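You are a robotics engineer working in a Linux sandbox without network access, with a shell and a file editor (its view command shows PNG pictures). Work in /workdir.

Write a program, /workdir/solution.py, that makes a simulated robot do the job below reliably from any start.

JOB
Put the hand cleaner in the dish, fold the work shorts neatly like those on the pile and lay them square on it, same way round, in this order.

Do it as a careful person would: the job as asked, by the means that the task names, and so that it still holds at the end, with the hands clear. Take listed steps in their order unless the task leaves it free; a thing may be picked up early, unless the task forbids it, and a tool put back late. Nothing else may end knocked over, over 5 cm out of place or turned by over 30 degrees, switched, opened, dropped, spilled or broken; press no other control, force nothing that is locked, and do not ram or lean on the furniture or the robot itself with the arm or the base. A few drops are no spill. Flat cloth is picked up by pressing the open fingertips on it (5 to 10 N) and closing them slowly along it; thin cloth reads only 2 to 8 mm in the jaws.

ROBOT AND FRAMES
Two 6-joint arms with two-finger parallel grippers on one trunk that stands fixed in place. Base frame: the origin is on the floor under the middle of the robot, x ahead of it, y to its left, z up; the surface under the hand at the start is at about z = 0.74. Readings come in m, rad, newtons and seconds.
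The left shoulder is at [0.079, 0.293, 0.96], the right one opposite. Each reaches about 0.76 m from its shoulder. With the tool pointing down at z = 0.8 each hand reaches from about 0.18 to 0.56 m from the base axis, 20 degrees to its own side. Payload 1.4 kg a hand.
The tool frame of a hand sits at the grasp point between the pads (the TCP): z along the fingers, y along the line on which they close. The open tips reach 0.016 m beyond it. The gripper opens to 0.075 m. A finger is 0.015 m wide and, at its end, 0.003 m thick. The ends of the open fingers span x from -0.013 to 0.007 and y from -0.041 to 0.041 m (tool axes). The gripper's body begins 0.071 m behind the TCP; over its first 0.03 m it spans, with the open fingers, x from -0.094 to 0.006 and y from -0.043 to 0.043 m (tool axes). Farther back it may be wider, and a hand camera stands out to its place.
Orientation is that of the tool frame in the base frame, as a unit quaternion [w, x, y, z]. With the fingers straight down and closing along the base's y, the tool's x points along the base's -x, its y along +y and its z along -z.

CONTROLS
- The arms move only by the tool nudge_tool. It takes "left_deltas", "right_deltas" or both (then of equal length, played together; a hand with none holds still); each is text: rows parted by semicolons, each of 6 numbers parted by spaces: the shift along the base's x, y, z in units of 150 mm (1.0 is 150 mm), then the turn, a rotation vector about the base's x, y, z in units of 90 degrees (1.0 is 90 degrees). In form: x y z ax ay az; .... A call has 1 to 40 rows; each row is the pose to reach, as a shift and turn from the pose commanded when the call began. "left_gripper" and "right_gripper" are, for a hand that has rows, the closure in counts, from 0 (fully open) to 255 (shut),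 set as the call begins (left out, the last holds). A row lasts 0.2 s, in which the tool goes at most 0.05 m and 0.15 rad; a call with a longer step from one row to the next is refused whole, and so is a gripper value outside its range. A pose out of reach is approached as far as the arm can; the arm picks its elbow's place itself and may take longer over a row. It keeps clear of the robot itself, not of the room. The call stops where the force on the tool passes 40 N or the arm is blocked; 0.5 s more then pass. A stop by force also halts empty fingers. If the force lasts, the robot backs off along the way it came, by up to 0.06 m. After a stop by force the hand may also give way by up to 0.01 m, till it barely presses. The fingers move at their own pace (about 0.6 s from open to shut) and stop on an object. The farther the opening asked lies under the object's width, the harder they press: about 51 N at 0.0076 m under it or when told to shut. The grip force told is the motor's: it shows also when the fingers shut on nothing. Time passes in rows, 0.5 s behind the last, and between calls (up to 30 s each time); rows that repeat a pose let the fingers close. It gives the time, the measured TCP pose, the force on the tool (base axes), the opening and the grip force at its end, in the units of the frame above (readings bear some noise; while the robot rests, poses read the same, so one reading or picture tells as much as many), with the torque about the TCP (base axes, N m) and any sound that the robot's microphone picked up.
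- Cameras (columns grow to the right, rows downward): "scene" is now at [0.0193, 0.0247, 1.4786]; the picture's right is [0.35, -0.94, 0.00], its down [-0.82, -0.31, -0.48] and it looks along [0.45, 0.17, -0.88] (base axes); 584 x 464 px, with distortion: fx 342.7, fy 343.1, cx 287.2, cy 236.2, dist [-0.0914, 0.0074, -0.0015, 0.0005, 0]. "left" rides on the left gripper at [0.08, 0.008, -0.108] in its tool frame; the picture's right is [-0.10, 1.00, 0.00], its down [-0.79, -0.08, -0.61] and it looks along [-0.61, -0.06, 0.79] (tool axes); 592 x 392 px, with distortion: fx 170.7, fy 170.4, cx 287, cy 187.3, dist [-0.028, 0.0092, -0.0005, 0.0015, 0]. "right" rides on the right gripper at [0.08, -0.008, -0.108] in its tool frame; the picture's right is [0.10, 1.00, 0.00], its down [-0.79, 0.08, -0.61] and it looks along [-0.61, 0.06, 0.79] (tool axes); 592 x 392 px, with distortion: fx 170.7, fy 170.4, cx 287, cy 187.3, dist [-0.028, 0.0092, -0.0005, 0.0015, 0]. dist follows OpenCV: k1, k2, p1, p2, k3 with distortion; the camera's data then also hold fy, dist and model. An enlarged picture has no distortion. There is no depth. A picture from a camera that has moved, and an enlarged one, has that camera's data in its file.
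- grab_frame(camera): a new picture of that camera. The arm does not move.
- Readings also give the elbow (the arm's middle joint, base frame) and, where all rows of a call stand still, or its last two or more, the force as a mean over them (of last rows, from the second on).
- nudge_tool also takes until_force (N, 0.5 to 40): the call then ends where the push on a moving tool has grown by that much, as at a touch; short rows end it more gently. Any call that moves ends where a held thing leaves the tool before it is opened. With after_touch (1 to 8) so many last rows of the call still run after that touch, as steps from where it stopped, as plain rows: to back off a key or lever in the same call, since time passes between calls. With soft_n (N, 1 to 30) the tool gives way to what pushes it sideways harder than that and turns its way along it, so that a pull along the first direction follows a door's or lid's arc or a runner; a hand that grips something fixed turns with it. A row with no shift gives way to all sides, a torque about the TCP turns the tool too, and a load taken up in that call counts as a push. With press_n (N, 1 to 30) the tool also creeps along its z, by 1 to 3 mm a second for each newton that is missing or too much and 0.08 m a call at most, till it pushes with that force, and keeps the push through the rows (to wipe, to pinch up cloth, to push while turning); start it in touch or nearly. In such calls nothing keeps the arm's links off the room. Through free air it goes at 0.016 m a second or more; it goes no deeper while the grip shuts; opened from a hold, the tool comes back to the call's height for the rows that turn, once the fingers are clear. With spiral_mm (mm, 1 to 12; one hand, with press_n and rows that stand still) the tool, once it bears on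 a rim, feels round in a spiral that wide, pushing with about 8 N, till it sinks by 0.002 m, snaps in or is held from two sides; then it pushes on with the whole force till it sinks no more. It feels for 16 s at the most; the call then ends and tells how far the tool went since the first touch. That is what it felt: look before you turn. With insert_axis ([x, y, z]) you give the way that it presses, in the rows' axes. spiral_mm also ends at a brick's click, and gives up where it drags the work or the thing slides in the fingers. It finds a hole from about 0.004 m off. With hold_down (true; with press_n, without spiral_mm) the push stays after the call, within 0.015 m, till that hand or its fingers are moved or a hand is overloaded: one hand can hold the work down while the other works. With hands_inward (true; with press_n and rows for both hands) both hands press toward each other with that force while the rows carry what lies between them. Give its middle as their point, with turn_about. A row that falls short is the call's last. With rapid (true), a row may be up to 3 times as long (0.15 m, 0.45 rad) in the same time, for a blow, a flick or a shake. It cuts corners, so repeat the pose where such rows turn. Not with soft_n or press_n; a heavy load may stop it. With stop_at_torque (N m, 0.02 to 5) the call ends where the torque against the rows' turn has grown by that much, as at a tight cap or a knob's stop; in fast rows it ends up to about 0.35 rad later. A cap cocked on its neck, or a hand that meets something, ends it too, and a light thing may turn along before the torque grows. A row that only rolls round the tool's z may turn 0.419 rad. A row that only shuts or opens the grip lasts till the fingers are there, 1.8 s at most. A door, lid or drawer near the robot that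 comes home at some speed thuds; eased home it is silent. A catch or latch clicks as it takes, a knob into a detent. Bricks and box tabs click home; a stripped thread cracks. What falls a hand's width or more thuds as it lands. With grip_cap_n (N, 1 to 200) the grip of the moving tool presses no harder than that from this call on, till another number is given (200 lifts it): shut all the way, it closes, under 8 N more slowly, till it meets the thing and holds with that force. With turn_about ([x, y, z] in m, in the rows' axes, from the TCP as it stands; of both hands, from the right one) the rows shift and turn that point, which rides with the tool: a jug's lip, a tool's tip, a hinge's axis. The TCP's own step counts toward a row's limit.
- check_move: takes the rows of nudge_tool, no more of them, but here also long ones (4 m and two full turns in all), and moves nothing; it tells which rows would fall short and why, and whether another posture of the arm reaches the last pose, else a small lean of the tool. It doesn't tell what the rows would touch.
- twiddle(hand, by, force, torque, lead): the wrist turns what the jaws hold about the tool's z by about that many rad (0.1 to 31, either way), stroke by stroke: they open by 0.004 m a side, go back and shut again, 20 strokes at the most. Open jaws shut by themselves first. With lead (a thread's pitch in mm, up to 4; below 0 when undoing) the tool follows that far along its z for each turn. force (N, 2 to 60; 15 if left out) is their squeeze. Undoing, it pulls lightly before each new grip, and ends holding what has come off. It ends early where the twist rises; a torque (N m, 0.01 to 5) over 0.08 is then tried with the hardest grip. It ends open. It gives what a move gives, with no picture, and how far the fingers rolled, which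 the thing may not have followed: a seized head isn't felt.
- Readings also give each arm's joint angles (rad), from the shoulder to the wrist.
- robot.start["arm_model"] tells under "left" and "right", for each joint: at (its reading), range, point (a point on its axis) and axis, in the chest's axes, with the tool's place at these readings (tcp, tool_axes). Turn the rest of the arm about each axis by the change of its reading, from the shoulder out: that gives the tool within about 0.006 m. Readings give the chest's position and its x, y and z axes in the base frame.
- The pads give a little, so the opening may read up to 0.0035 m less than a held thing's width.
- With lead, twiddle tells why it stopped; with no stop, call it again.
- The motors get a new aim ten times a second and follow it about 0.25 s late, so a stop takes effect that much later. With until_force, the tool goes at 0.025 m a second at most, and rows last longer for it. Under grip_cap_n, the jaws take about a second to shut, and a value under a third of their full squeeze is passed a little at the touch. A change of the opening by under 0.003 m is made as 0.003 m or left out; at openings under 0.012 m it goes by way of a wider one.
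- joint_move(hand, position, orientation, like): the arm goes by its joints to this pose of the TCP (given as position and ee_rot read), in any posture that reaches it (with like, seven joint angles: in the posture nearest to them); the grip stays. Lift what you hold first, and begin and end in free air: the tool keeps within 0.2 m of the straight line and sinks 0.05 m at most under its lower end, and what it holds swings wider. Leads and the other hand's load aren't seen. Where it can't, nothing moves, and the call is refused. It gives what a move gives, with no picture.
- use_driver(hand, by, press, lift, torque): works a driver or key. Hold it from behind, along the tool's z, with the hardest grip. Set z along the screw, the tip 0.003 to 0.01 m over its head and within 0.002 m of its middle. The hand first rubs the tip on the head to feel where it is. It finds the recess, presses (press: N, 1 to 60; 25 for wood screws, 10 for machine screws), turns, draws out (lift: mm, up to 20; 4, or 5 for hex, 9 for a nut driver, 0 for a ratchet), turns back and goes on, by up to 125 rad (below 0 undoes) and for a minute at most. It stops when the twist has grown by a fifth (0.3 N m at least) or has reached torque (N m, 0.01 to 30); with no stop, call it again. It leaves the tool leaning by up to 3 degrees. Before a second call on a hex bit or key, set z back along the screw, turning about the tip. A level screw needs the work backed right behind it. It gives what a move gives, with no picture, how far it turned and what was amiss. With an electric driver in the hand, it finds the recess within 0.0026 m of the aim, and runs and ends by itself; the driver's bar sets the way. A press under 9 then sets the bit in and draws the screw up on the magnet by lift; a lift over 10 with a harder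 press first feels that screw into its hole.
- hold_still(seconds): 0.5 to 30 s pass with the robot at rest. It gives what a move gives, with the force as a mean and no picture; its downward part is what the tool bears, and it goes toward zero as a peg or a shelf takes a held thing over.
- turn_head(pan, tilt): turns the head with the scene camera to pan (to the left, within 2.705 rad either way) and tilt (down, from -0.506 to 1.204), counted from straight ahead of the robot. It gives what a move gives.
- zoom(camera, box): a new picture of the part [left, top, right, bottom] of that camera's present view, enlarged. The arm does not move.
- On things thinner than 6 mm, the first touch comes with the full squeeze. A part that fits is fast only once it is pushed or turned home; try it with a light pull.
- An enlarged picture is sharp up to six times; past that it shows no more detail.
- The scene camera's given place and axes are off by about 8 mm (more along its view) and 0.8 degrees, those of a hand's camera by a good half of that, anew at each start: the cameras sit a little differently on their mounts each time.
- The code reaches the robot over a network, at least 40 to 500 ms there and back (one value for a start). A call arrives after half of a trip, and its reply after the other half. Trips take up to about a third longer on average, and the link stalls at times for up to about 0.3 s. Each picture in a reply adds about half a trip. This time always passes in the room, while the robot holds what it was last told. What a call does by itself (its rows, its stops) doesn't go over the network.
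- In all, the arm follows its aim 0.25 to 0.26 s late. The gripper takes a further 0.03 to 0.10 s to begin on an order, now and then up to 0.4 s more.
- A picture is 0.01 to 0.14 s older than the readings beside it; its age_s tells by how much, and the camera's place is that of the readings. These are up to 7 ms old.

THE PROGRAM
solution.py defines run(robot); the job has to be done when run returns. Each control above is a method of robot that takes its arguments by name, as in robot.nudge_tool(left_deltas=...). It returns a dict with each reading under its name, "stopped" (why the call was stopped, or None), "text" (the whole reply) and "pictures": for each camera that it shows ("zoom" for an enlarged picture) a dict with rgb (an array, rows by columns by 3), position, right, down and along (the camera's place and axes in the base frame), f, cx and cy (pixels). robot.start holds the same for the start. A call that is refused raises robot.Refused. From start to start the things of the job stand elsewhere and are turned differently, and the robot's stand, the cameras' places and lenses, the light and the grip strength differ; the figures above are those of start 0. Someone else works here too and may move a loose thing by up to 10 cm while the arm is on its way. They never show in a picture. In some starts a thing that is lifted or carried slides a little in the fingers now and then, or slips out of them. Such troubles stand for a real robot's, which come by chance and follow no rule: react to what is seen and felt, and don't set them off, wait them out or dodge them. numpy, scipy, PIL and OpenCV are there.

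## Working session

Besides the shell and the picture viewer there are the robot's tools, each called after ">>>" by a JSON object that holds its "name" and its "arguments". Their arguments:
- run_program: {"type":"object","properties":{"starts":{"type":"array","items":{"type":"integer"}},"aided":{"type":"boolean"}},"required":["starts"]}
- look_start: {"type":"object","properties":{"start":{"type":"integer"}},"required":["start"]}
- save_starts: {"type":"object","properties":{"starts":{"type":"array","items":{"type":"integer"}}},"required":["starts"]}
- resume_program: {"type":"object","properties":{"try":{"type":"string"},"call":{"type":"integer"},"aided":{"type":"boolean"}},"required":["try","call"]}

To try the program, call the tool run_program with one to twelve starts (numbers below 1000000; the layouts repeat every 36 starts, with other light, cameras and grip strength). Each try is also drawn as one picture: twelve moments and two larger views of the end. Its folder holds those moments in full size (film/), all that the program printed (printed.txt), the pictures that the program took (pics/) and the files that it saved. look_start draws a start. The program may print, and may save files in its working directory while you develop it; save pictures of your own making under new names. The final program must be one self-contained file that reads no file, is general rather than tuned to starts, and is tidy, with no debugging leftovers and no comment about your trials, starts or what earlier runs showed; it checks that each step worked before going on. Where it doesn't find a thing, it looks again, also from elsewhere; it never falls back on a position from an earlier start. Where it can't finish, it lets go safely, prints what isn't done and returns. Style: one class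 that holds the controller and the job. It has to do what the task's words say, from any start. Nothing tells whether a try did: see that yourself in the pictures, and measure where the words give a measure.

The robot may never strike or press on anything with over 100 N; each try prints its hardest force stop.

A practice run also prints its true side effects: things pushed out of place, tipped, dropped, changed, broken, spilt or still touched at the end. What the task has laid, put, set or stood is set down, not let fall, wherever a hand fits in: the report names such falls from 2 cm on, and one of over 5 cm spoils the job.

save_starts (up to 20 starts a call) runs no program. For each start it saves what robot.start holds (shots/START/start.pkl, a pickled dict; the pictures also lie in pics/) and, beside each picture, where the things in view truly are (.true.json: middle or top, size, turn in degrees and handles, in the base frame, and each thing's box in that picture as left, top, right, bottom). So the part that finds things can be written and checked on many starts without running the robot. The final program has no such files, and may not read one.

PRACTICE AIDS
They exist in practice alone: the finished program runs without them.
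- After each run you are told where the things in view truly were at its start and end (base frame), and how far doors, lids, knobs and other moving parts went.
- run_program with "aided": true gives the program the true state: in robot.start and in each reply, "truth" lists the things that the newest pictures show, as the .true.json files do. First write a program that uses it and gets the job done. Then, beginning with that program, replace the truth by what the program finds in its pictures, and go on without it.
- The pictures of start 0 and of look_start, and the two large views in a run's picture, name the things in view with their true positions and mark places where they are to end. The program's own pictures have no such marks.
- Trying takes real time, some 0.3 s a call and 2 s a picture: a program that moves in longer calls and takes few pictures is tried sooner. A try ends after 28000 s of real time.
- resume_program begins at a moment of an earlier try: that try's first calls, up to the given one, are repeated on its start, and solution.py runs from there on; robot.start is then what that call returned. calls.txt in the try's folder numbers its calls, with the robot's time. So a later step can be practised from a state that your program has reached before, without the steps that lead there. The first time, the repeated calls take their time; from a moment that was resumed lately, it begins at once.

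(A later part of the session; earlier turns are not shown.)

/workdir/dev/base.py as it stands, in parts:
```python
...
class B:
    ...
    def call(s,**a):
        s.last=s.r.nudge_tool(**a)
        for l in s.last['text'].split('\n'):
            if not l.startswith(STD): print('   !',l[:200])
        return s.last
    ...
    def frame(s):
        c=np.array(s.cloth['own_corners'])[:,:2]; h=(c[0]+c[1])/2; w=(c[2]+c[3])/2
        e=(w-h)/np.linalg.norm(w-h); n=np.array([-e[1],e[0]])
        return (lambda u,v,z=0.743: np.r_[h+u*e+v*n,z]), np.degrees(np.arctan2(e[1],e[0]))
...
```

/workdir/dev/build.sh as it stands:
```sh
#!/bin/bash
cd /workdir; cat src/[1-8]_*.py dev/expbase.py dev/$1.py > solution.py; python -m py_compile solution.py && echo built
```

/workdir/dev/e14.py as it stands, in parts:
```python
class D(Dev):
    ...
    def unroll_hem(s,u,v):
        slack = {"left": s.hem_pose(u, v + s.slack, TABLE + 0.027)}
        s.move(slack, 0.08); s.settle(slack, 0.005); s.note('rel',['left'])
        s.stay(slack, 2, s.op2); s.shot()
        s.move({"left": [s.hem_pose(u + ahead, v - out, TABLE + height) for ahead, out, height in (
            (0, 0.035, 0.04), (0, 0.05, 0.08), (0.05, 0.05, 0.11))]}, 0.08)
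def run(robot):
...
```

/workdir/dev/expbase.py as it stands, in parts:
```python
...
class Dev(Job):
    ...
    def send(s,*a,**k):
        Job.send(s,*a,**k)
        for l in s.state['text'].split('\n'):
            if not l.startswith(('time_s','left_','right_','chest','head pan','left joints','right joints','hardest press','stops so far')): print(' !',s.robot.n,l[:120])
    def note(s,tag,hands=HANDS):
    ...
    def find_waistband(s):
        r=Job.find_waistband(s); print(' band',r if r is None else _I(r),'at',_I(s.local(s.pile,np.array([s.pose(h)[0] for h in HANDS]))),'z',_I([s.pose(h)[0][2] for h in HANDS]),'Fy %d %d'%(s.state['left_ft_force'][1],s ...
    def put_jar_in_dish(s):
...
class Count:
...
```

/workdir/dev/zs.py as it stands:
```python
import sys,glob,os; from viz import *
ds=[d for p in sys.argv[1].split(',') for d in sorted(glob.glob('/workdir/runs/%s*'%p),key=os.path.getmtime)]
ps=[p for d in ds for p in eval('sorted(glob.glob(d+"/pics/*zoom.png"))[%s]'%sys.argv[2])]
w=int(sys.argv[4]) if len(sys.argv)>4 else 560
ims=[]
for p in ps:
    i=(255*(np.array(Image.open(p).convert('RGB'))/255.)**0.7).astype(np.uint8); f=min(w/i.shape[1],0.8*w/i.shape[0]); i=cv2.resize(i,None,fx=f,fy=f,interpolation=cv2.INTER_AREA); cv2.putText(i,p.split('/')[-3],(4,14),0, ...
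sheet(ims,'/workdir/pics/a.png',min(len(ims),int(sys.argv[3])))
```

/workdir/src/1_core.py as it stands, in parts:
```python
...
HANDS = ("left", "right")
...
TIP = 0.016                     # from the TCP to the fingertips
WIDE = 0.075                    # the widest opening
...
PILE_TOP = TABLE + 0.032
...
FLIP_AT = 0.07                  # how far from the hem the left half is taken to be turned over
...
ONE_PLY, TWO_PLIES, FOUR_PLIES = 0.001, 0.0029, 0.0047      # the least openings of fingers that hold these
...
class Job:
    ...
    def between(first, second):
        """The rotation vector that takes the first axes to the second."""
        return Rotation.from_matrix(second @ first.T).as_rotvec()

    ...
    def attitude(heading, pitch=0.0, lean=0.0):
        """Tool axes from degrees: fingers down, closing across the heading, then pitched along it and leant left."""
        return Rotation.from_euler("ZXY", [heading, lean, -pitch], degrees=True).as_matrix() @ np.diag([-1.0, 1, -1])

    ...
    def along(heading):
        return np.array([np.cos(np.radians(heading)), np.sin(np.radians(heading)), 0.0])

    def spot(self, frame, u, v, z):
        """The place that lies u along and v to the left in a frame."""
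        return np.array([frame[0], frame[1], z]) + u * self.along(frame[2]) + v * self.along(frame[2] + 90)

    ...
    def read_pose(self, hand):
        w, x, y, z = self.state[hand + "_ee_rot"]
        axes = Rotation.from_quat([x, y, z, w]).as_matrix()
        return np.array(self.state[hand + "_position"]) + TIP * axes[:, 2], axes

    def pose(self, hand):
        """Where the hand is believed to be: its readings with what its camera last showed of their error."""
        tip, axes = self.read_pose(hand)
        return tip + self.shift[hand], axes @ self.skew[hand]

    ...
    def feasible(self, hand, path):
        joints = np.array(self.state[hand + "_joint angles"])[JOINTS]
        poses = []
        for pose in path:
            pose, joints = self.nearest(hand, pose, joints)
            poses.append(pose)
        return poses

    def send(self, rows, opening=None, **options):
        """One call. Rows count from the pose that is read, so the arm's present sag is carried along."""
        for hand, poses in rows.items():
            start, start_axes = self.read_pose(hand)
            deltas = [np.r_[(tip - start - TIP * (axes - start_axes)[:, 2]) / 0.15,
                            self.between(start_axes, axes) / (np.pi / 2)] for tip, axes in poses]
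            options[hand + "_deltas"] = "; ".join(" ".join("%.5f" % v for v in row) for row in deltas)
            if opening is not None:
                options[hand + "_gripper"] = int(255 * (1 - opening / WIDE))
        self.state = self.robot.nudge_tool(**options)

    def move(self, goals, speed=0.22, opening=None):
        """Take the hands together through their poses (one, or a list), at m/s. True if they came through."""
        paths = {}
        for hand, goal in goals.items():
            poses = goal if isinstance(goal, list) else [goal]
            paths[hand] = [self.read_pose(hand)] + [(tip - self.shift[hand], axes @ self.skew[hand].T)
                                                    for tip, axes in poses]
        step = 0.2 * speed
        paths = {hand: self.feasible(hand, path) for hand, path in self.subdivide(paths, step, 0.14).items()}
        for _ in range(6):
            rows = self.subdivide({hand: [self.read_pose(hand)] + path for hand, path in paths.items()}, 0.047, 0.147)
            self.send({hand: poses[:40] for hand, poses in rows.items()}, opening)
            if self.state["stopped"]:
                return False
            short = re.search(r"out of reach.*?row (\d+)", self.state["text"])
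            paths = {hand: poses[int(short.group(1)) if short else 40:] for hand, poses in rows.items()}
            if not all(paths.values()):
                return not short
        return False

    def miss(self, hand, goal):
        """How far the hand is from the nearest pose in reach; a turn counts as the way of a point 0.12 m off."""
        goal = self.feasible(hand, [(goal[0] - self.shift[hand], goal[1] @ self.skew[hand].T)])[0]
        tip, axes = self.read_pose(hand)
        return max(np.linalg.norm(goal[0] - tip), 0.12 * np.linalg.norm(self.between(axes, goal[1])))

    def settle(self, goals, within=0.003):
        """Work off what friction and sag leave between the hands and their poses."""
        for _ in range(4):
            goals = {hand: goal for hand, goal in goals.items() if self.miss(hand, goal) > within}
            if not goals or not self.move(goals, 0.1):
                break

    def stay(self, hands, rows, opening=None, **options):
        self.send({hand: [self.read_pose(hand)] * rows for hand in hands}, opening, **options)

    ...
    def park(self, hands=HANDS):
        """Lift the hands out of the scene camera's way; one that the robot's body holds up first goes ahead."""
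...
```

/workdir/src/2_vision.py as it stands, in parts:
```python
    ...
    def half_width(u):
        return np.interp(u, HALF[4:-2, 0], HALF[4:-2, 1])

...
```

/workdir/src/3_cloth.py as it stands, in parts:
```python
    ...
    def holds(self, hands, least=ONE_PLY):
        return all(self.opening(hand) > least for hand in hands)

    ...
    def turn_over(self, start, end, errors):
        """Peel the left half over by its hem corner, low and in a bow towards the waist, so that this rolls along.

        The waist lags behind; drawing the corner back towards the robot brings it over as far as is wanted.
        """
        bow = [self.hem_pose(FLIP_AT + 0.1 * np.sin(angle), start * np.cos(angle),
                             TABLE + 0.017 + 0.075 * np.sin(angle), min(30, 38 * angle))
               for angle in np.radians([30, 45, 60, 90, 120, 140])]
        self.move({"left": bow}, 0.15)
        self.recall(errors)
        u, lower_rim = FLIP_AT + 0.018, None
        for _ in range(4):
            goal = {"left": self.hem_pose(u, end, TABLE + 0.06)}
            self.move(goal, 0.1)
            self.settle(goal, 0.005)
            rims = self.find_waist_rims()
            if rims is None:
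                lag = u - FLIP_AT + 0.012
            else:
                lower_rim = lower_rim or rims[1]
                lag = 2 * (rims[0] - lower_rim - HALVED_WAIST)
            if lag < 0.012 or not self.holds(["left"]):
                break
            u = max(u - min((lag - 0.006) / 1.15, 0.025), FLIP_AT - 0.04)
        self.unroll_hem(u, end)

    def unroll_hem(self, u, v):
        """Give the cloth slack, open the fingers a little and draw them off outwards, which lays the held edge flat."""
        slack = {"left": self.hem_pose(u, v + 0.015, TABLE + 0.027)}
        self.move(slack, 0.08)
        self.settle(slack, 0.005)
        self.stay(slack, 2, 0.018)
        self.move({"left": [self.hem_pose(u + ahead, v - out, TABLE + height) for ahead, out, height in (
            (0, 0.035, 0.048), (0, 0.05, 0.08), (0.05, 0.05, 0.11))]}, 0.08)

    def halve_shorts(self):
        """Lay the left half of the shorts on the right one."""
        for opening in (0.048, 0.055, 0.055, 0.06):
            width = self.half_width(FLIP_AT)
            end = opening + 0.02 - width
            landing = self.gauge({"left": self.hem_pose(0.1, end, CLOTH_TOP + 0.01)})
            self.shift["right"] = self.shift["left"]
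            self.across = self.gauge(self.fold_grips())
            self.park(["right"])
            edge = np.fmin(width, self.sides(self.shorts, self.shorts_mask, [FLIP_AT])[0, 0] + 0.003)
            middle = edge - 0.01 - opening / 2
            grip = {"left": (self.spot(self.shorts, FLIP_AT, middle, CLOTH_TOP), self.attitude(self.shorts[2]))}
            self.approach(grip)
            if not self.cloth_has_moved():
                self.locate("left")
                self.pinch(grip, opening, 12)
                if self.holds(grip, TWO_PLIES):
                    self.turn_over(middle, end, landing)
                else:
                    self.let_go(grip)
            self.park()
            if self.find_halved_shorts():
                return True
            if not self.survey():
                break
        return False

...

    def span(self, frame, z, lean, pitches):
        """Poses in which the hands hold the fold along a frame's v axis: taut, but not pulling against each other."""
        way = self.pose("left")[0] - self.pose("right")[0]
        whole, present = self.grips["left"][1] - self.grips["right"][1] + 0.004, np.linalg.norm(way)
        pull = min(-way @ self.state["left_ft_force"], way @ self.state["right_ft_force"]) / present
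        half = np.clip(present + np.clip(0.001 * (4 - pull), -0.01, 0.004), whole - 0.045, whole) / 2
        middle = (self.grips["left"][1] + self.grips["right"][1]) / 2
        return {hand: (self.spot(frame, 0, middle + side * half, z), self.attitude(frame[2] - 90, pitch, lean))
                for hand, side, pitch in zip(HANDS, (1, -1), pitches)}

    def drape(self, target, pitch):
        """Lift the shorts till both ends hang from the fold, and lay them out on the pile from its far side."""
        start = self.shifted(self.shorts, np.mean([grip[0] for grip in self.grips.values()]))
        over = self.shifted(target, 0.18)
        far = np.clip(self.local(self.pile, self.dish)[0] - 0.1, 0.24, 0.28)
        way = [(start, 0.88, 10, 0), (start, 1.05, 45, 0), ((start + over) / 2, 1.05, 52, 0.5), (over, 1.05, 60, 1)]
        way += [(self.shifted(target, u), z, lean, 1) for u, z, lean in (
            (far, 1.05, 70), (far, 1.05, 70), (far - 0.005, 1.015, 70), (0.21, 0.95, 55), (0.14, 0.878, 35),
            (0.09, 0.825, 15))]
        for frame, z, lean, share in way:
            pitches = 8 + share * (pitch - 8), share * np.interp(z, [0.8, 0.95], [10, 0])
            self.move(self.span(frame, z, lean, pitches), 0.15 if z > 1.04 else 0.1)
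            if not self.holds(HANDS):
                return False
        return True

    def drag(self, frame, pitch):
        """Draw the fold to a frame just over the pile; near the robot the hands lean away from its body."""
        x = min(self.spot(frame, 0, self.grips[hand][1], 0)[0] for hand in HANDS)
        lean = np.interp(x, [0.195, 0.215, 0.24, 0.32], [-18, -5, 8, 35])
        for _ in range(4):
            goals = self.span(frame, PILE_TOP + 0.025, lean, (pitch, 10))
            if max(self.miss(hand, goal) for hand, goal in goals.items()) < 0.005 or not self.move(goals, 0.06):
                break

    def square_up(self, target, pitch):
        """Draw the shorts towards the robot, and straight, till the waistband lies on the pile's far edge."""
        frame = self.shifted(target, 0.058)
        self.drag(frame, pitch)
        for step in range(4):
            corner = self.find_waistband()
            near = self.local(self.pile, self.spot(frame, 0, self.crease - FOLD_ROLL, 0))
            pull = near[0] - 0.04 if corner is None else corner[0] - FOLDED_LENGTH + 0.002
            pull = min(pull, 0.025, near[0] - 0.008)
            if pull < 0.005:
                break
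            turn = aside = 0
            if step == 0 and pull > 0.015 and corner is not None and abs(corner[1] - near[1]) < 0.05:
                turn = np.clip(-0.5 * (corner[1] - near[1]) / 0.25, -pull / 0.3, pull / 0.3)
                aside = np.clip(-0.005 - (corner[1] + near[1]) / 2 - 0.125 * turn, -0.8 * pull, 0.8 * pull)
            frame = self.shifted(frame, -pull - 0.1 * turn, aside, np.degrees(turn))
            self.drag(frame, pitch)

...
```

>>> {"name": "run_program", "arguments": {"starts": [26,28,4,25], "aided": true}}

```text
start 26: the program ran to its end; ended at 43 s after 31 calls; force stops 0; side effects: none; picture: runs/054_start26/film.png
truly, at the start (base frame, m): hand cleaner middle [0.372, -0.281, 0.798], turned -93.0 degrees; dish top [0.62, -0.234, 0.744], turned -112.0 degrees; blue work shorts middle [0.468, 0.19, 0.743], its own corners (two of the hem, then the upper outer ends) [[0.214, 0.494, 0.746], [0.247, -0.139, 0.746], [0.72, 0.004, 0.747], [0.699, 0.397, 0.751]], the middle of its top edge [0.71, 0.202, 0.742], 100% lying open; folded blue shorts middle [0.374, -0.325, 0.764], turned -91.0 degrees; folded blue shorts middle [0.354, -0.325, 0.748], turned -94.0 degrees; dish middle [0.62, -0.234, 0.75], turned -112.0 degrees
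truly, at the end (base frame, m): hand cleaner middle [0.372, -0.281, 0.798], turned -93.0 degrees; dish top [0.62, -0.234, 0.744], turned -112.0 degrees; blue work shorts middle [0.465, 0.045, 0.746], its own corners (two of the hem, then the upper outer ends) [[0.252, -0.135, 0.769], [0.244, -0.145, 0.742], [0.712, 0.011, 0.744], [0.706, 0.011, 0.759]], the middle of its top edge [0.692, 0.201, 0.755], 50% lying open
26 (0.04, 0.028, 10, 0.018, 0.018)
 pinch 2.5; rims 19 -188 u88; rims -3 -191 u61; rel 62 -268 z767 op2.2;
 HALF hem 9 9 waist -6 0 top 0.769 slid -12 -6 1.8 seen yaw err -1.8; crease -4

start 28: the program ran to its end; ended at 46 s after 31 calls; force stops 0; side effects: none; picture: runs/054_start28/film.png
truly, at the start (base frame, m): hand cleaner middle [0.365, -0.35, 0.798], turned -90.0 degrees; blue work shorts middle [0.468, 0.14, 0.743], its own corners (two of the hem, then the upper outer ends) [[0.214, 0.444, 0.746], [0.247, -0.189, 0.746], [0.72, -0.046, 0.747], [0.699, 0.347, 0.751]], the middle of its top edge [0.71, 0.152, 0.742], 100% lying open; folded blue shorts middle [0.369, -0.394, 0.764], turned -89.0 degrees; folded blue shorts middle [0.349, -0.397, 0.748], turned -91.0 degrees; dish middle [0.629, -0.354, 0.75], turned -67.0 degrees
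truly, at the end (base frame, m): hand cleaner middle [0.365, -0.35, 0.798], turned -90.0 degrees; dish top [0.629, -0.354, 0.744], turned -67.0 degrees; blue work shorts middle [0.466, -0.01, 0.745], its own corners (two of the hem, then the upper outer ends) [[0.25, -0.203, 0.763], [0.243, -0.195, 0.742], [0.712, -0.041, 0.743], [0.709, -0.048, 0.755]], the middle of its top edge [0.693, 0.143, 0.76], 52% lying open; folded blue shorts middle [0.369, -0.394, 0.764], turned -89.0 degrees
28 (0.04, 0.028, 10, 0.018, 0.018)
 pinch 3.5; rims 15 -190 u88; rims -9 -202 u62; rel 63 -269 z767 op3.1;
 HALF hem 6 -9 waist -4 -7 top 0.765 slid -11 -6 1.5 seen yaw err -0.8; crease 5

start 4: the program ran to its end; ended at 48 s after 29 calls; force stops 0; side effects: none; picture: runs/054_start4/film.png
truly, at the start (base frame, m): hand cleaner middle [0.424, -0.208, 0.798], turned -90.0 degrees; dish top [0.695, -0.129, 0.744], turned -79.0 degrees; blue work shorts middle [0.515, 0.355, 0.743], its own corners (two of the hem, then the upper outer ends) [[0.259, 0.657, 0.746], [0.297, 0.024, 0.746], [0.768, 0.171, 0.747], [0.744, 0.563, 0.751]], the middle of its top edge [0.757, 0.369, 0.742], 100% lying open; folded blue shorts middle [0.428, -0.252, 0.764], turned -89.0 degrees; folded blue shorts middle [0.409, -0.255, 0.748], turned -92.0 degrees; dish middle [0.695, -0.129, 0.75], turned -79.0 degrees
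truly, at the end (base frame, m): hand cleaner middle [0.424, -0.208, 0.798], turned -90.0 degrees; dish top [0.695, -0.129, 0.744], turned -79.0 degrees; blue work shorts middle [0.513, 0.216, 0.746], its own corners (two of the hem, then the upper outer ends) [[0.302, 0.032, 0.765], [0.292, 0.022, 0.742], [0.76, 0.177, 0.744], [0.754, 0.183, 0.758]], the middle of its top edge [0.741, 0.37, 0.754], 51% lying open; folded blue shorts middle [0.428, -0.252, 0.764], turned -89.0 degrees
4 (0.04, 0.028, 10, 0.018, 0.018)
 pinch 2.1; rims 18 -192 u91; rims -1 -194 u63; rel 61 -269 z767 op1.9;
 HALF hem 11 9 waist -6 6 top 0.769 slid -11 -2 1.3 seen yaw err -0.4; crease -1

start 25: the program ran to its end; ended at 48 s after 29 calls; force stops 0; side effects: none; picture: runs/054_start25/film.png
truly, at the start (base frame, m): hand cleaner middle [0.41, -0.282, 0.798], turned -88.0 degrees; dish top [0.719, -0.133, 0.744], turned -68.0 degrees; blue work shorts middle [0.518, 0.19, 0.743], its own corners (two of the hem, then the upper outer ends) [[0.264, 0.494, 0.746], [0.297, -0.139, 0.746], [0.77, 0.004, 0.747], [0.749, 0.396, 0.751]], the middle of its top edge [0.76, 0.202, 0.742], 100% lying open; folded blue shorts middle [0.416, -0.326, 0.764], turned -86.0 degrees; folded blue shorts middle [0.397, -0.327, 0.748], turned -89.0 degrees
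truly, at the end (base frame, m): hand cleaner middle [0.41, -0.282, 0.798], turned -88.0 degrees; dish top [0.719, -0.133, 0.744], turned -68.0 degrees; blue work shorts middle [0.515, 0.048, 0.745], its own corners (two of the hem, then the upper outer ends) [[0.292, -0.124, 0.759], [0.293, -0.143, 0.742], [0.763, 0.008, 0.744], [0.752, 0.006, 0.757]], the middle of its top edge [0.746, 0.196, 0.759], 50% lying open; folded blue shorts middle [0.416, -0.326, 0.764], turned -86.0 degrees
25 (0.04, 0.028, 10, 0.018, 0.018)
 pinch 1.5; rims 16 -191 u90; rims -6 -195 u61; rel 62 -271 z766 op1.5;
 HALF hem 0 19 waist -11 -1 top 0.766 slid -9 -4 1.2 seen yaw err -0.3; crease 2
```

```bash
cd /workdir/dev; python zs.py 054 : 6 310
```

```text
(no output)
```

>>> {"name": "run_program", "arguments": {"starts": [26,28,4,25], "aided": true}}

```text
start 26: the program ran to its end; ended at 42 s after 30 calls; force stops 0; side effects: none; picture: runs/055_start26/film.png
truly, at the start (base frame, m): hand cleaner middle [0.372, -0.281, 0.798], turned -93.0 degrees; dish top [0.62, -0.234, 0.744], turned -112.0 degrees; blue work shorts middle [0.468, 0.19, 0.743], its own corners (two of the hem, then the upper outer ends) [[0.214, 0.494, 0.746], [0.247, -0.139, 0.746], [0.72, 0.004, 0.747], [0.699, 0.397, 0.751]], the middle of its top edge [0.71, 0.202, 0.742], 100% lying open; folded blue shorts middle [0.374, -0.325, 0.764], turned -91.0 degrees; folded blue shorts middle [0.354, -0.325, 0.748], turned -94.0 degrees; dish middle [0.62, -0.234, 0.75], turned -112.0 degrees
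truly, at the end (base frame, m): hand cleaner middle [0.372, -0.281, 0.798], turned -93.0 degrees; dish top [0.62, -0.234, 0.744], turned -112.0 degrees; blue work shorts middle [0.468, 0.049, 0.746], its own corners (two of the hem, then the upper outer ends) [[0.251, -0.141, 0.766], [0.246, -0.141, 0.742], [0.713, 0.01, 0.744], [0.71, 0.015, 0.758]], the middle of its top edge [0.697, 0.202, 0.755], 50% lying open
26 (0.04, 0.045, 12, 0.045, 0.028)
 pinch 3.6; rims 13 -189 u88; rims -1 -193 u68; rel 67 -240 z767 op3.6;
 HALF hem 5 0 waist -3 5 top 0.769 slid -7 -2 1.3 seen yaw err -1.3; crease 3

start 28: the program ran to its end; ended at 46 s after 32 calls; force stops 0; side effects: none; picture: runs/055_start28/film.png
truly, at the start (base frame, m): hand cleaner middle [0.365, -0.35, 0.798], turned -90.0 degrees; blue work shorts middle [0.468, 0.14, 0.743], its own corners (two of the hem, then the upper outer ends) [[0.214, 0.444, 0.746], [0.247, -0.189, 0.746], [0.72, -0.046, 0.747], [0.699, 0.347, 0.751]], the middle of its top edge [0.71, 0.152, 0.742], 100% lying open; folded blue shorts middle [0.369, -0.394, 0.764], turned -89.0 degrees; folded blue shorts middle [0.349, -0.397, 0.748], turned -91.0 degrees; dish middle [0.629, -0.354, 0.75], turned -67.0 degrees
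truly, at the end (base frame, m): hand cleaner middle [0.365, -0.35, 0.798], turned -90.0 degrees; dish top [0.629, -0.354, 0.744], turned -67.0 degrees; blue work shorts middle [0.463, -0.003, 0.745], its own corners (two of the hem, then the upper outer ends) [[0.241, -0.189, 0.764], [0.243, -0.196, 0.742], [0.711, -0.041, 0.744], [0.702, -0.037, 0.758]], the middle of its top edge [0.691, 0.15, 0.756], 50% lying open; folded blue shorts middle [0.369, -0.394, 0.764], turned -89.0 degrees
28 (0.04, 0.045, 12, 0.045, 0.028)
 pinch 3.9; rims 16 -189 u89; rims -4 -192 u62; rel 62 -241 z766 op3.5;
 HALF hem -1 7 waist -9 5 top 0.766 slid -12 -7 1.7 seen yaw err -0.9; crease -2

start 4: the program ran to its end; ended at 47 s after 29 calls; force stops 0; side effects: none; picture: runs/055_start4/film.png
truly, at the start (base frame, m): hand cleaner middle [0.424, -0.208, 0.798], turned -90.0 degrees; dish top [0.695, -0.129, 0.744], turned -79.0 degrees; blue work shorts middle [0.515, 0.355, 0.743], its own corners (two of the hem, then the upper outer ends) [[0.259, 0.657, 0.746], [0.297, 0.024, 0.746], [0.768, 0.171, 0.747], [0.744, 0.563, 0.751]], the middle of its top edge [0.757, 0.369, 0.742], 100% lying open; folded blue shorts middle [0.428, -0.252, 0.764], turned -89.0 degrees; folded blue shorts middle [0.409, -0.255, 0.748], turned -92.0 degrees; dish middle [0.695, -0.129, 0.75], turned -79.0 degrees
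truly, at the end (base frame, m): hand cleaner middle [0.424, -0.208, 0.798], turned -90.0 degrees; dish top [0.695, -0.129, 0.744], turned -79.0 degrees; blue work shorts middle [0.519, 0.22, 0.745], its own corners (two of the hem, then the upper outer ends) [[0.296, 0.036, 0.763], [0.297, 0.025, 0.742], [0.762, 0.175, 0.744], [0.76, 0.183, 0.758]], the middle of its top edge [0.75, 0.369, 0.754], 51% lying open; folded blue shorts middle [0.428, -0.252, 0.764], turned -89.0 degrees
4 (0.04, 0.045, 12, 0.045, 0.028)
 pinch 3.7; rims 15 -191 u87; rims 0 -193 u64; rel 62 -240 z768 op3.6;
 HALF hem 0 11 waist -1 8 top 0.767 slid -3 1 0.8 seen yaw err 0.1; crease 3

start 25: the program ran to its end; ended at 50 s after 30 calls; force stops 0; side effects: none; picture: runs/055_start25/film.png
truly, at the start (base frame, m): hand cleaner middle [0.41, -0.282, 0.798], turned -88.0 degrees; dish top [0.719, -0.133, 0.744], turned -68.0 degrees; blue work shorts middle [0.518, 0.19, 0.743], its own corners (two of the hem, then the upper outer ends) [[0.264, 0.494, 0.746], [0.297, -0.139, 0.746], [0.77, 0.004, 0.747], [0.749, 0.396, 0.751]], the middle of its top edge [0.76, 0.202, 0.742], 100% lying open; folded blue shorts middle [0.416, -0.326, 0.764], turned -86.0 degrees; folded blue shorts middle [0.397, -0.327, 0.748], turned -89.0 degrees
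truly, at the end (base frame, m): hand cleaner middle [0.41, -0.282, 0.798], turned -88.0 degrees; dish top [0.719, -0.133, 0.744], turned -68.0 degrees; blue work shorts middle [0.519, 0.051, 0.745], its own corners (two of the hem, then the upper outer ends) [[0.283, -0.116, 0.763], [0.296, -0.14, 0.742], [0.767, 0.006, 0.744], [0.755, 0.003, 0.758]], the middle of its top edge [0.754, 0.193, 0.759], 52% lying open; folded blue shorts middle [0.416, -0.326, 0.764], turned -86.0 degrees
25 (0.04, 0.045, 12, 0.045, 0.028)
 pinch 3.4; rims 14 -195 u90; rims -9 -197 u61; rel 62 -244 z768 op3.4;
 HALF hem -12 25 waist -12 -2 top 0.767 slid -3 -1 0.6 seen yaw err 0.3; crease 6
```

```bash
cd /workdir/dev; python zs.py 054,055 -1: 4 460
```

```text
(no output)
```

View /workdir/pics/a.png

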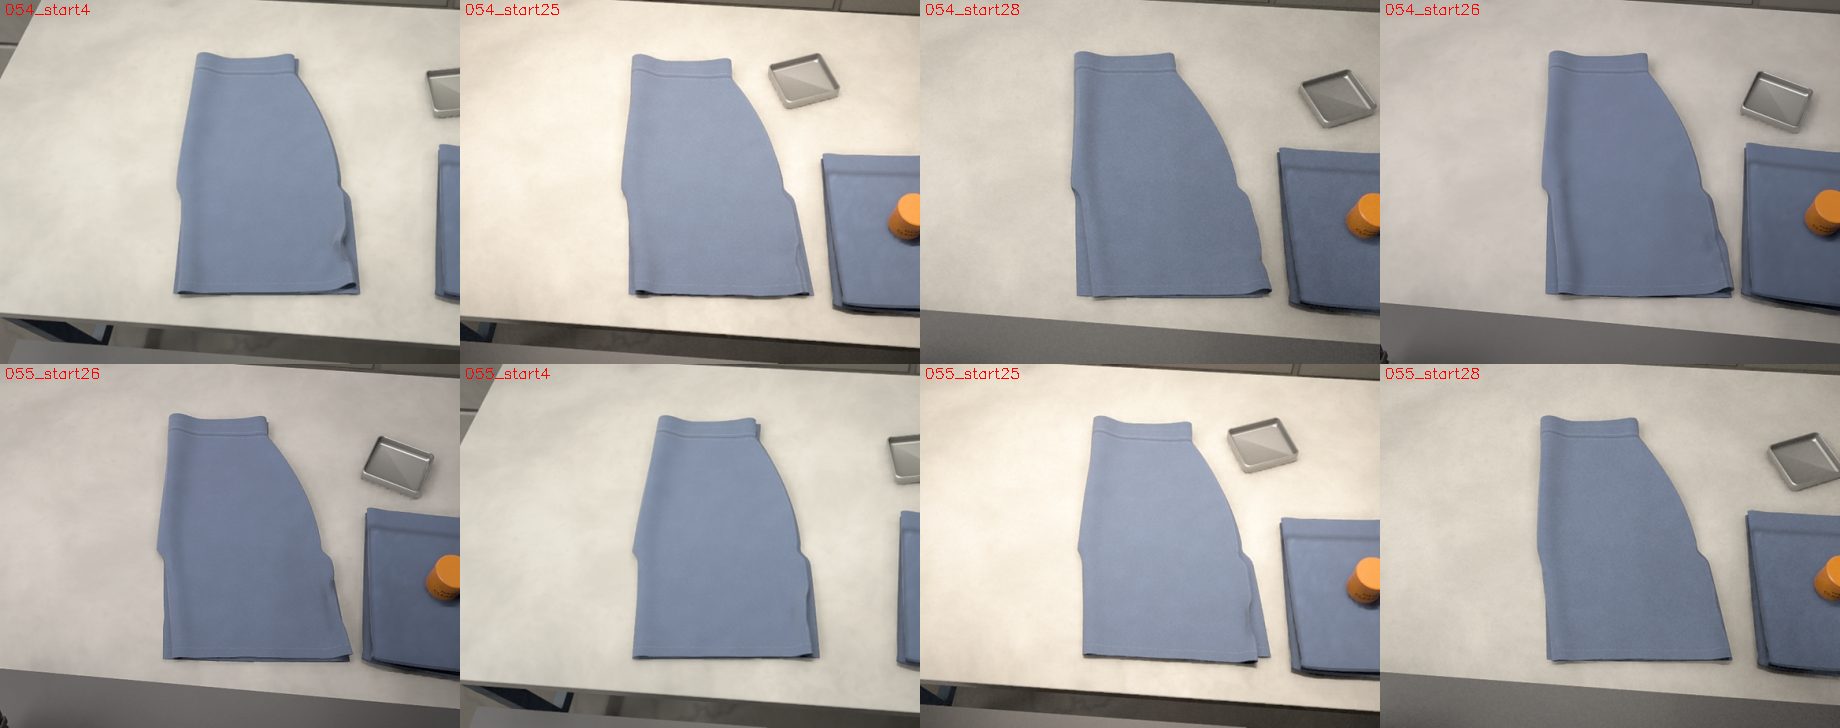

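```bash
cd /workdir; cat > dev/e15.py <<'E'
class D(Dev):
    def rows(s,hand,poses):
        tip,ax=s.read_pose(hand)
        return '; '.join(' '.join('%.5f'%v for v in np.r_[(t-tip-TIP*(a-ax)[:,2])/0.15,s.between(ax,a)/(np.pi/2)]) for t,a in poses)
    def limit(s,hand,y,pitch,lean,z,heading=-90):
        X=np.arange(0.32,0.165,-0.004)
        rows=s.feasible(hand,[(np.array([x,y,z]),s.attitude(heading,pitch,lean)) for x in X])
        r=s.robot.check_move(**{hand+'_deltas':s.rows(hand,rows)})['text']; m=re.search(r'\(row (\d+): ([^;]*);',r)
        if not m: return ' -  '
        k=int(m.group(1)); return '%d%s'%(324-4*(k-1),'b' if 'body' in m.group(2) else 'r')
def run(robot):
    s=D(Count(robot)); s.park(); L=(35,27,20,13,6,0,-6,-12,-18,-25,-32); print(L)
    s.move({'left':[(np.array([0.38,0.3,1.0]),s.attitude(0,25)),(np.array([0.33,-0.1,0.9]),s.attitude(-90,20)),(np.array([0.32,-0.2,0.86]),s.attitude(-90,25))]},opening=0.007)
    s.settle({'left':(np.array([0.32,-0.2,0.86]),s.attitude(-90,25))})
    for y,pitch,z in ((-0.15,15,0.795),(-0.2,22,0.785),(-0.2,22,0.795),(-0.2,22,0.81),(-0.2,12,0.795),(-0.2,32,0.795),(-0.27,33,0.795)):
        print('left',y,pitch,z,' '.join(s.limit('left',y,pitch,lean,z) for lean in L))
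    s.park()
    s.move({'right':[(np.array([0.38,-0.3,1.0]),s.attitude(0,25)),(np.array([0.32,-0.42,0.88]),s.attitude(-90,10))]},opening=0.007)
    for y,pitch,z in ((-0.36,10,0.795),(-0.43,10,0.795),(-0.43,10,0.81),(-0.43,-5,0.795),(-0.5,10,0.795)):
        print('right',y,pitch,z,' '.join(s.limit('right',y,pitch,lean,z) for lean in L))
E
dev/build.sh e15
```

```text
built
```

>>> {"name": "run_program", "arguments": {"starts": [20], "aided": true}}

```text
start 20: the program ran to its end; ended at 67 s after 137 calls; force stops 0; side effects: none; picture: runs/056_start20/film.png
truly, at the start (base frame, m): hand cleaner middle [0.306, -0.284, 0.798], turned -89.0 degrees; dish top [0.612, -0.126, 0.744], turned -100.0 degrees; blue work shorts middle [0.418, 0.24, 0.743], its own corners (two of the hem, then the upper outer ends) [[0.164, 0.544, 0.746], [0.197, -0.089, 0.746], [0.67, 0.054, 0.747], [0.649, 0.447, 0.751]], the middle of its top edge [0.66, 0.252, 0.742], 100% lying open; folded blue shorts middle [0.311, -0.328, 0.764], turned -88.0 degrees; folded blue shorts middle [0.291, -0.331, 0.748], turned -91.0 degrees; dish middle [0.612, -0.126, 0.75], turned -100.0 degrees
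truly, at the end (base frame, m): hand cleaner middle [0.306, -0.284, 0.798], turned -89.0 degrees; dish top [0.612, -0.126, 0.744], turned -100.0 degrees; blue work shorts middle [0.418, 0.24, 0.743], its own corners (two of the hem, then the upper outer ends) [[0.164, 0.544, 0.746], [0.197, -0.089, 0.746], [0.67, 0.054, 0.747], [0.649, 0.447, 0.751]], the middle of its top edge [0.66, 0.252, 0.742], 100% lying open; folded blue shorts middle [0.311, -0.328, 0.764], turned -88.0 degrees; folded blue shorts middle [0.291, -0.331, 0.748], turned -91.0 degrees; dish middle [0.612, -0.126, 0.75], turned -100.0 degrees
(35, 27, 20, 13, 6, 0, -6, -12, -18, -25, -32)
left -0.15 15 0.795 264b 240b 228b 212b 204b 196b 188b 180b 172b 172b 172b
left -0.2 22 0.785 272b 248b 232b 220b 208b 196b 188b 180b 176b 172b  -  
left -0.2 22 0.795 264b 240b 228b 212b 204b 196b 188b 180b 172b 172b 172b
left -0.2 22 0.81 248b 228b 216b 204b 196b 188b 184b 176b 176b 176b 176b
left -0.2 12 0.795 264b 240b 228b 212b 204b 196b 188b 180b 172b 172b 172b
left -0.2 32 0.795 260b 240b 228b 220b 204b 196b 188b 184b 176b 172b 172b
left -0.27 33 0.795 260b 240b 228b 220b 204b 196b 188b 184b 176b 172b 172b
right -0.36 10 0.795 232b 208b 200b 196b 192b 188b 184b 176b 172b  -    -  
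right -0.43 10 0.795 252b 240b 232b 208b 200b 192b 184b 176b 172b  -    -  
right -0.43 10 0.81 244b 220b 208b 200b 192b 184b 180b 172b 172b 172b 172b
right -0.43 -5 0.795 236b 224b 216b 204b 196b 192b 180b 176b 172b  -    -  
right -0.5 10 0.795 176b  -    -    -    -    -    -    -    -    -    -
```

```bash
cd /workdir; python - <<'E'
p='src/1_core.py'; s=open(p).read()
a=s.index('    def send('); b=s.index('    def move(')
s=s[:a]+'''    def as_read(self, hand, pose):
        return pose[0] - self.shift[hand], pose[1] @ self.skew[hand].T

    def deltas(self, rows):
        """The rows of a call. They count from the pose that is read, so the arm's present sag is carried along."""
        texts = {}
        for hand, poses in rows.items():
            start, start_axes = self.read_pose(hand)
            deltas = [np.r_[(tip - start - TIP * (axes - start_axes)[:, 2]) / 0.15,
                            self.between(start_axes, axes) / (np.pi / 2)] for tip, axes in poses]
            texts[hand + "_deltas"] = "; ".join(" ".join("%.5f" % v for v in row) for row in deltas)
        return texts

    def send(self, rows, opening=None, **options):
        if opening is not None:
            options.update({hand + "_gripper": int(255 * (1 - opening / WIDE)) for hand in rows})
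        self.state = self.robot.nudge_tool(**self.deltas(rows), **options)

    def meets_body(self, goals):
        """Whether the robot's body is in the way of these poses, with a little room to spare."""
        rows = {hand: self.feasible(hand, [self.as_read(hand, (tip - [0.004, 0, 0], axes))])
                for hand, (tip, axes) in goals.items()}
        return "body" in self.robot.check_move(**self.deltas(rows))["text"]

'''+s[b:]
s=s.replace('''            paths[hand] = [self.read_pose(hand)] + [(tip - self.shift[hand], axes @ self.skew[hand].T)
                                                    for tip, axes in poses]
''','''            paths[hand] = [self.read_pose(hand)] + [self.as_read(hand, pose) for pose in poses]
''')
s=s.replace('''[(goal[0] - self.shift[hand], goal[1] @ self.skew[hand].T)])[0]''','''[self.as_read(hand, goal)])[0]''')
open(p,'w').write(s)

p='src/3_cloth.py'; s=open(p).read()
s=s.replace("self.stay(slack, 2, 0.018)","self.stay(slack, 2, 0.028)").replace("(0, 0.035, 0.048), (0, 0.05, 0.08)","(0, 0.035, 0.04), (0, 0.05, 0.08)")
s=s.replace('''        for opening in (0.048, 0.055, 0.055, 0.06):
            width = self.half_width(FLIP_AT)
            end = opening + 0.02 - width
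''','''        for opening, margin, least in ((0.04, 0.005, TWO_PLIES), (0.044, 0.008, TWO_PLIES), (0.05, 0.008, ONE_PLY),
                                       (0.055, 0.01, ONE_PLY)):
            width = self.half_width(FLIP_AT)
            end = opening + margin + 0.01 - width
''')
s=s.replace("middle = edge - 0.01 - opening / 2","middle = edge - margin - opening / 2").replace("if self.holds(grip, TWO_PLIES):","if self.holds(grip, least):")
s=s.replace("u = max(u - min((lag - 0.006) / 1.15, 0.025), FLIP_AT - 0.04)","u = max(u - min((lag - 0.006) / 1.3, 0.025), FLIP_AT - 0.04)")
a=s.index('    def span('); b=s.index('    def drape(')
s=s[:a]+'''    def span(self, frame, z, lean, pitches):
        """Poses in which the hands hold the fold along a frame's v axis: taut, but not pulling against each other."""
        way = self.pose("left")[0] - self.pose("right")[0]
        whole, present = self.grips["left"][1] - self.grips["right"][1] + 0.004, np.linalg.norm(way)
        pull = min(-way @ self.state["left_ft_force"], way @ self.state["right_ft_force"]) / present
        apart = np.clip(present + np.clip(0.001 * (5 - pull), -0.01, 0.004), whole - 0.04, whole)
        return {hand: (self.spot(frame, 0, self.grips["left"][1] - v, z), self.attitude(frame[2] - 90, pitch, lean))
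                for hand, v, pitch in zip(HANDS, (0, apart), pitches)}

'''+s[b:]
a=s.index('    def drag('); b=s.index('    def square_up(')
s=s[:a]+'''    def drag(self, frame, pitch):
        """Draw the fold to a frame just over the pile, the hands leant towards the robot as far as its body allows."""
        x = min(self.spot(frame, 0, self.grips[hand][1], 0)[0] for hand in HANDS)
        lean = np.interp(x, [0.18, 0.205, 0.24, 0.29], [-18, -3, 15, 35])
        for _ in range(4):
            while lean > -20 and self.meets_body(self.span(frame, PILE_TOP + 0.025, lean, (pitch, 10))):
                lean -= 4
            goals = self.span(frame, PILE_TOP + 0.025, lean, (pitch, 10))
            if max(self.miss(hand, goal) for hand, goal in goals.items()) < 0.005 or not self.move(goals, 0.06):
                break

'''+s[b:]
open(p,'w').write(s)
p='dev/expbase.py'; s=open(p).read()
s=s.replace("""'Fy %d %d'%(""","""'lean %d %d'%tuple(np.degrees(np.arcsin(s.pose(h)[1][0,2])) for h in HANDS),'Fy %d %d'%(""")
s=s.replace("print(' !',s.robot.n,l[:120])","print(' !%d'%s.robot.n,l[:5]+l[54:110] if 'out of reach' in l else l[:120],end=';')")
open(p,'w').write(s)
E
dev/build.sh f1
```

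```text
built
```

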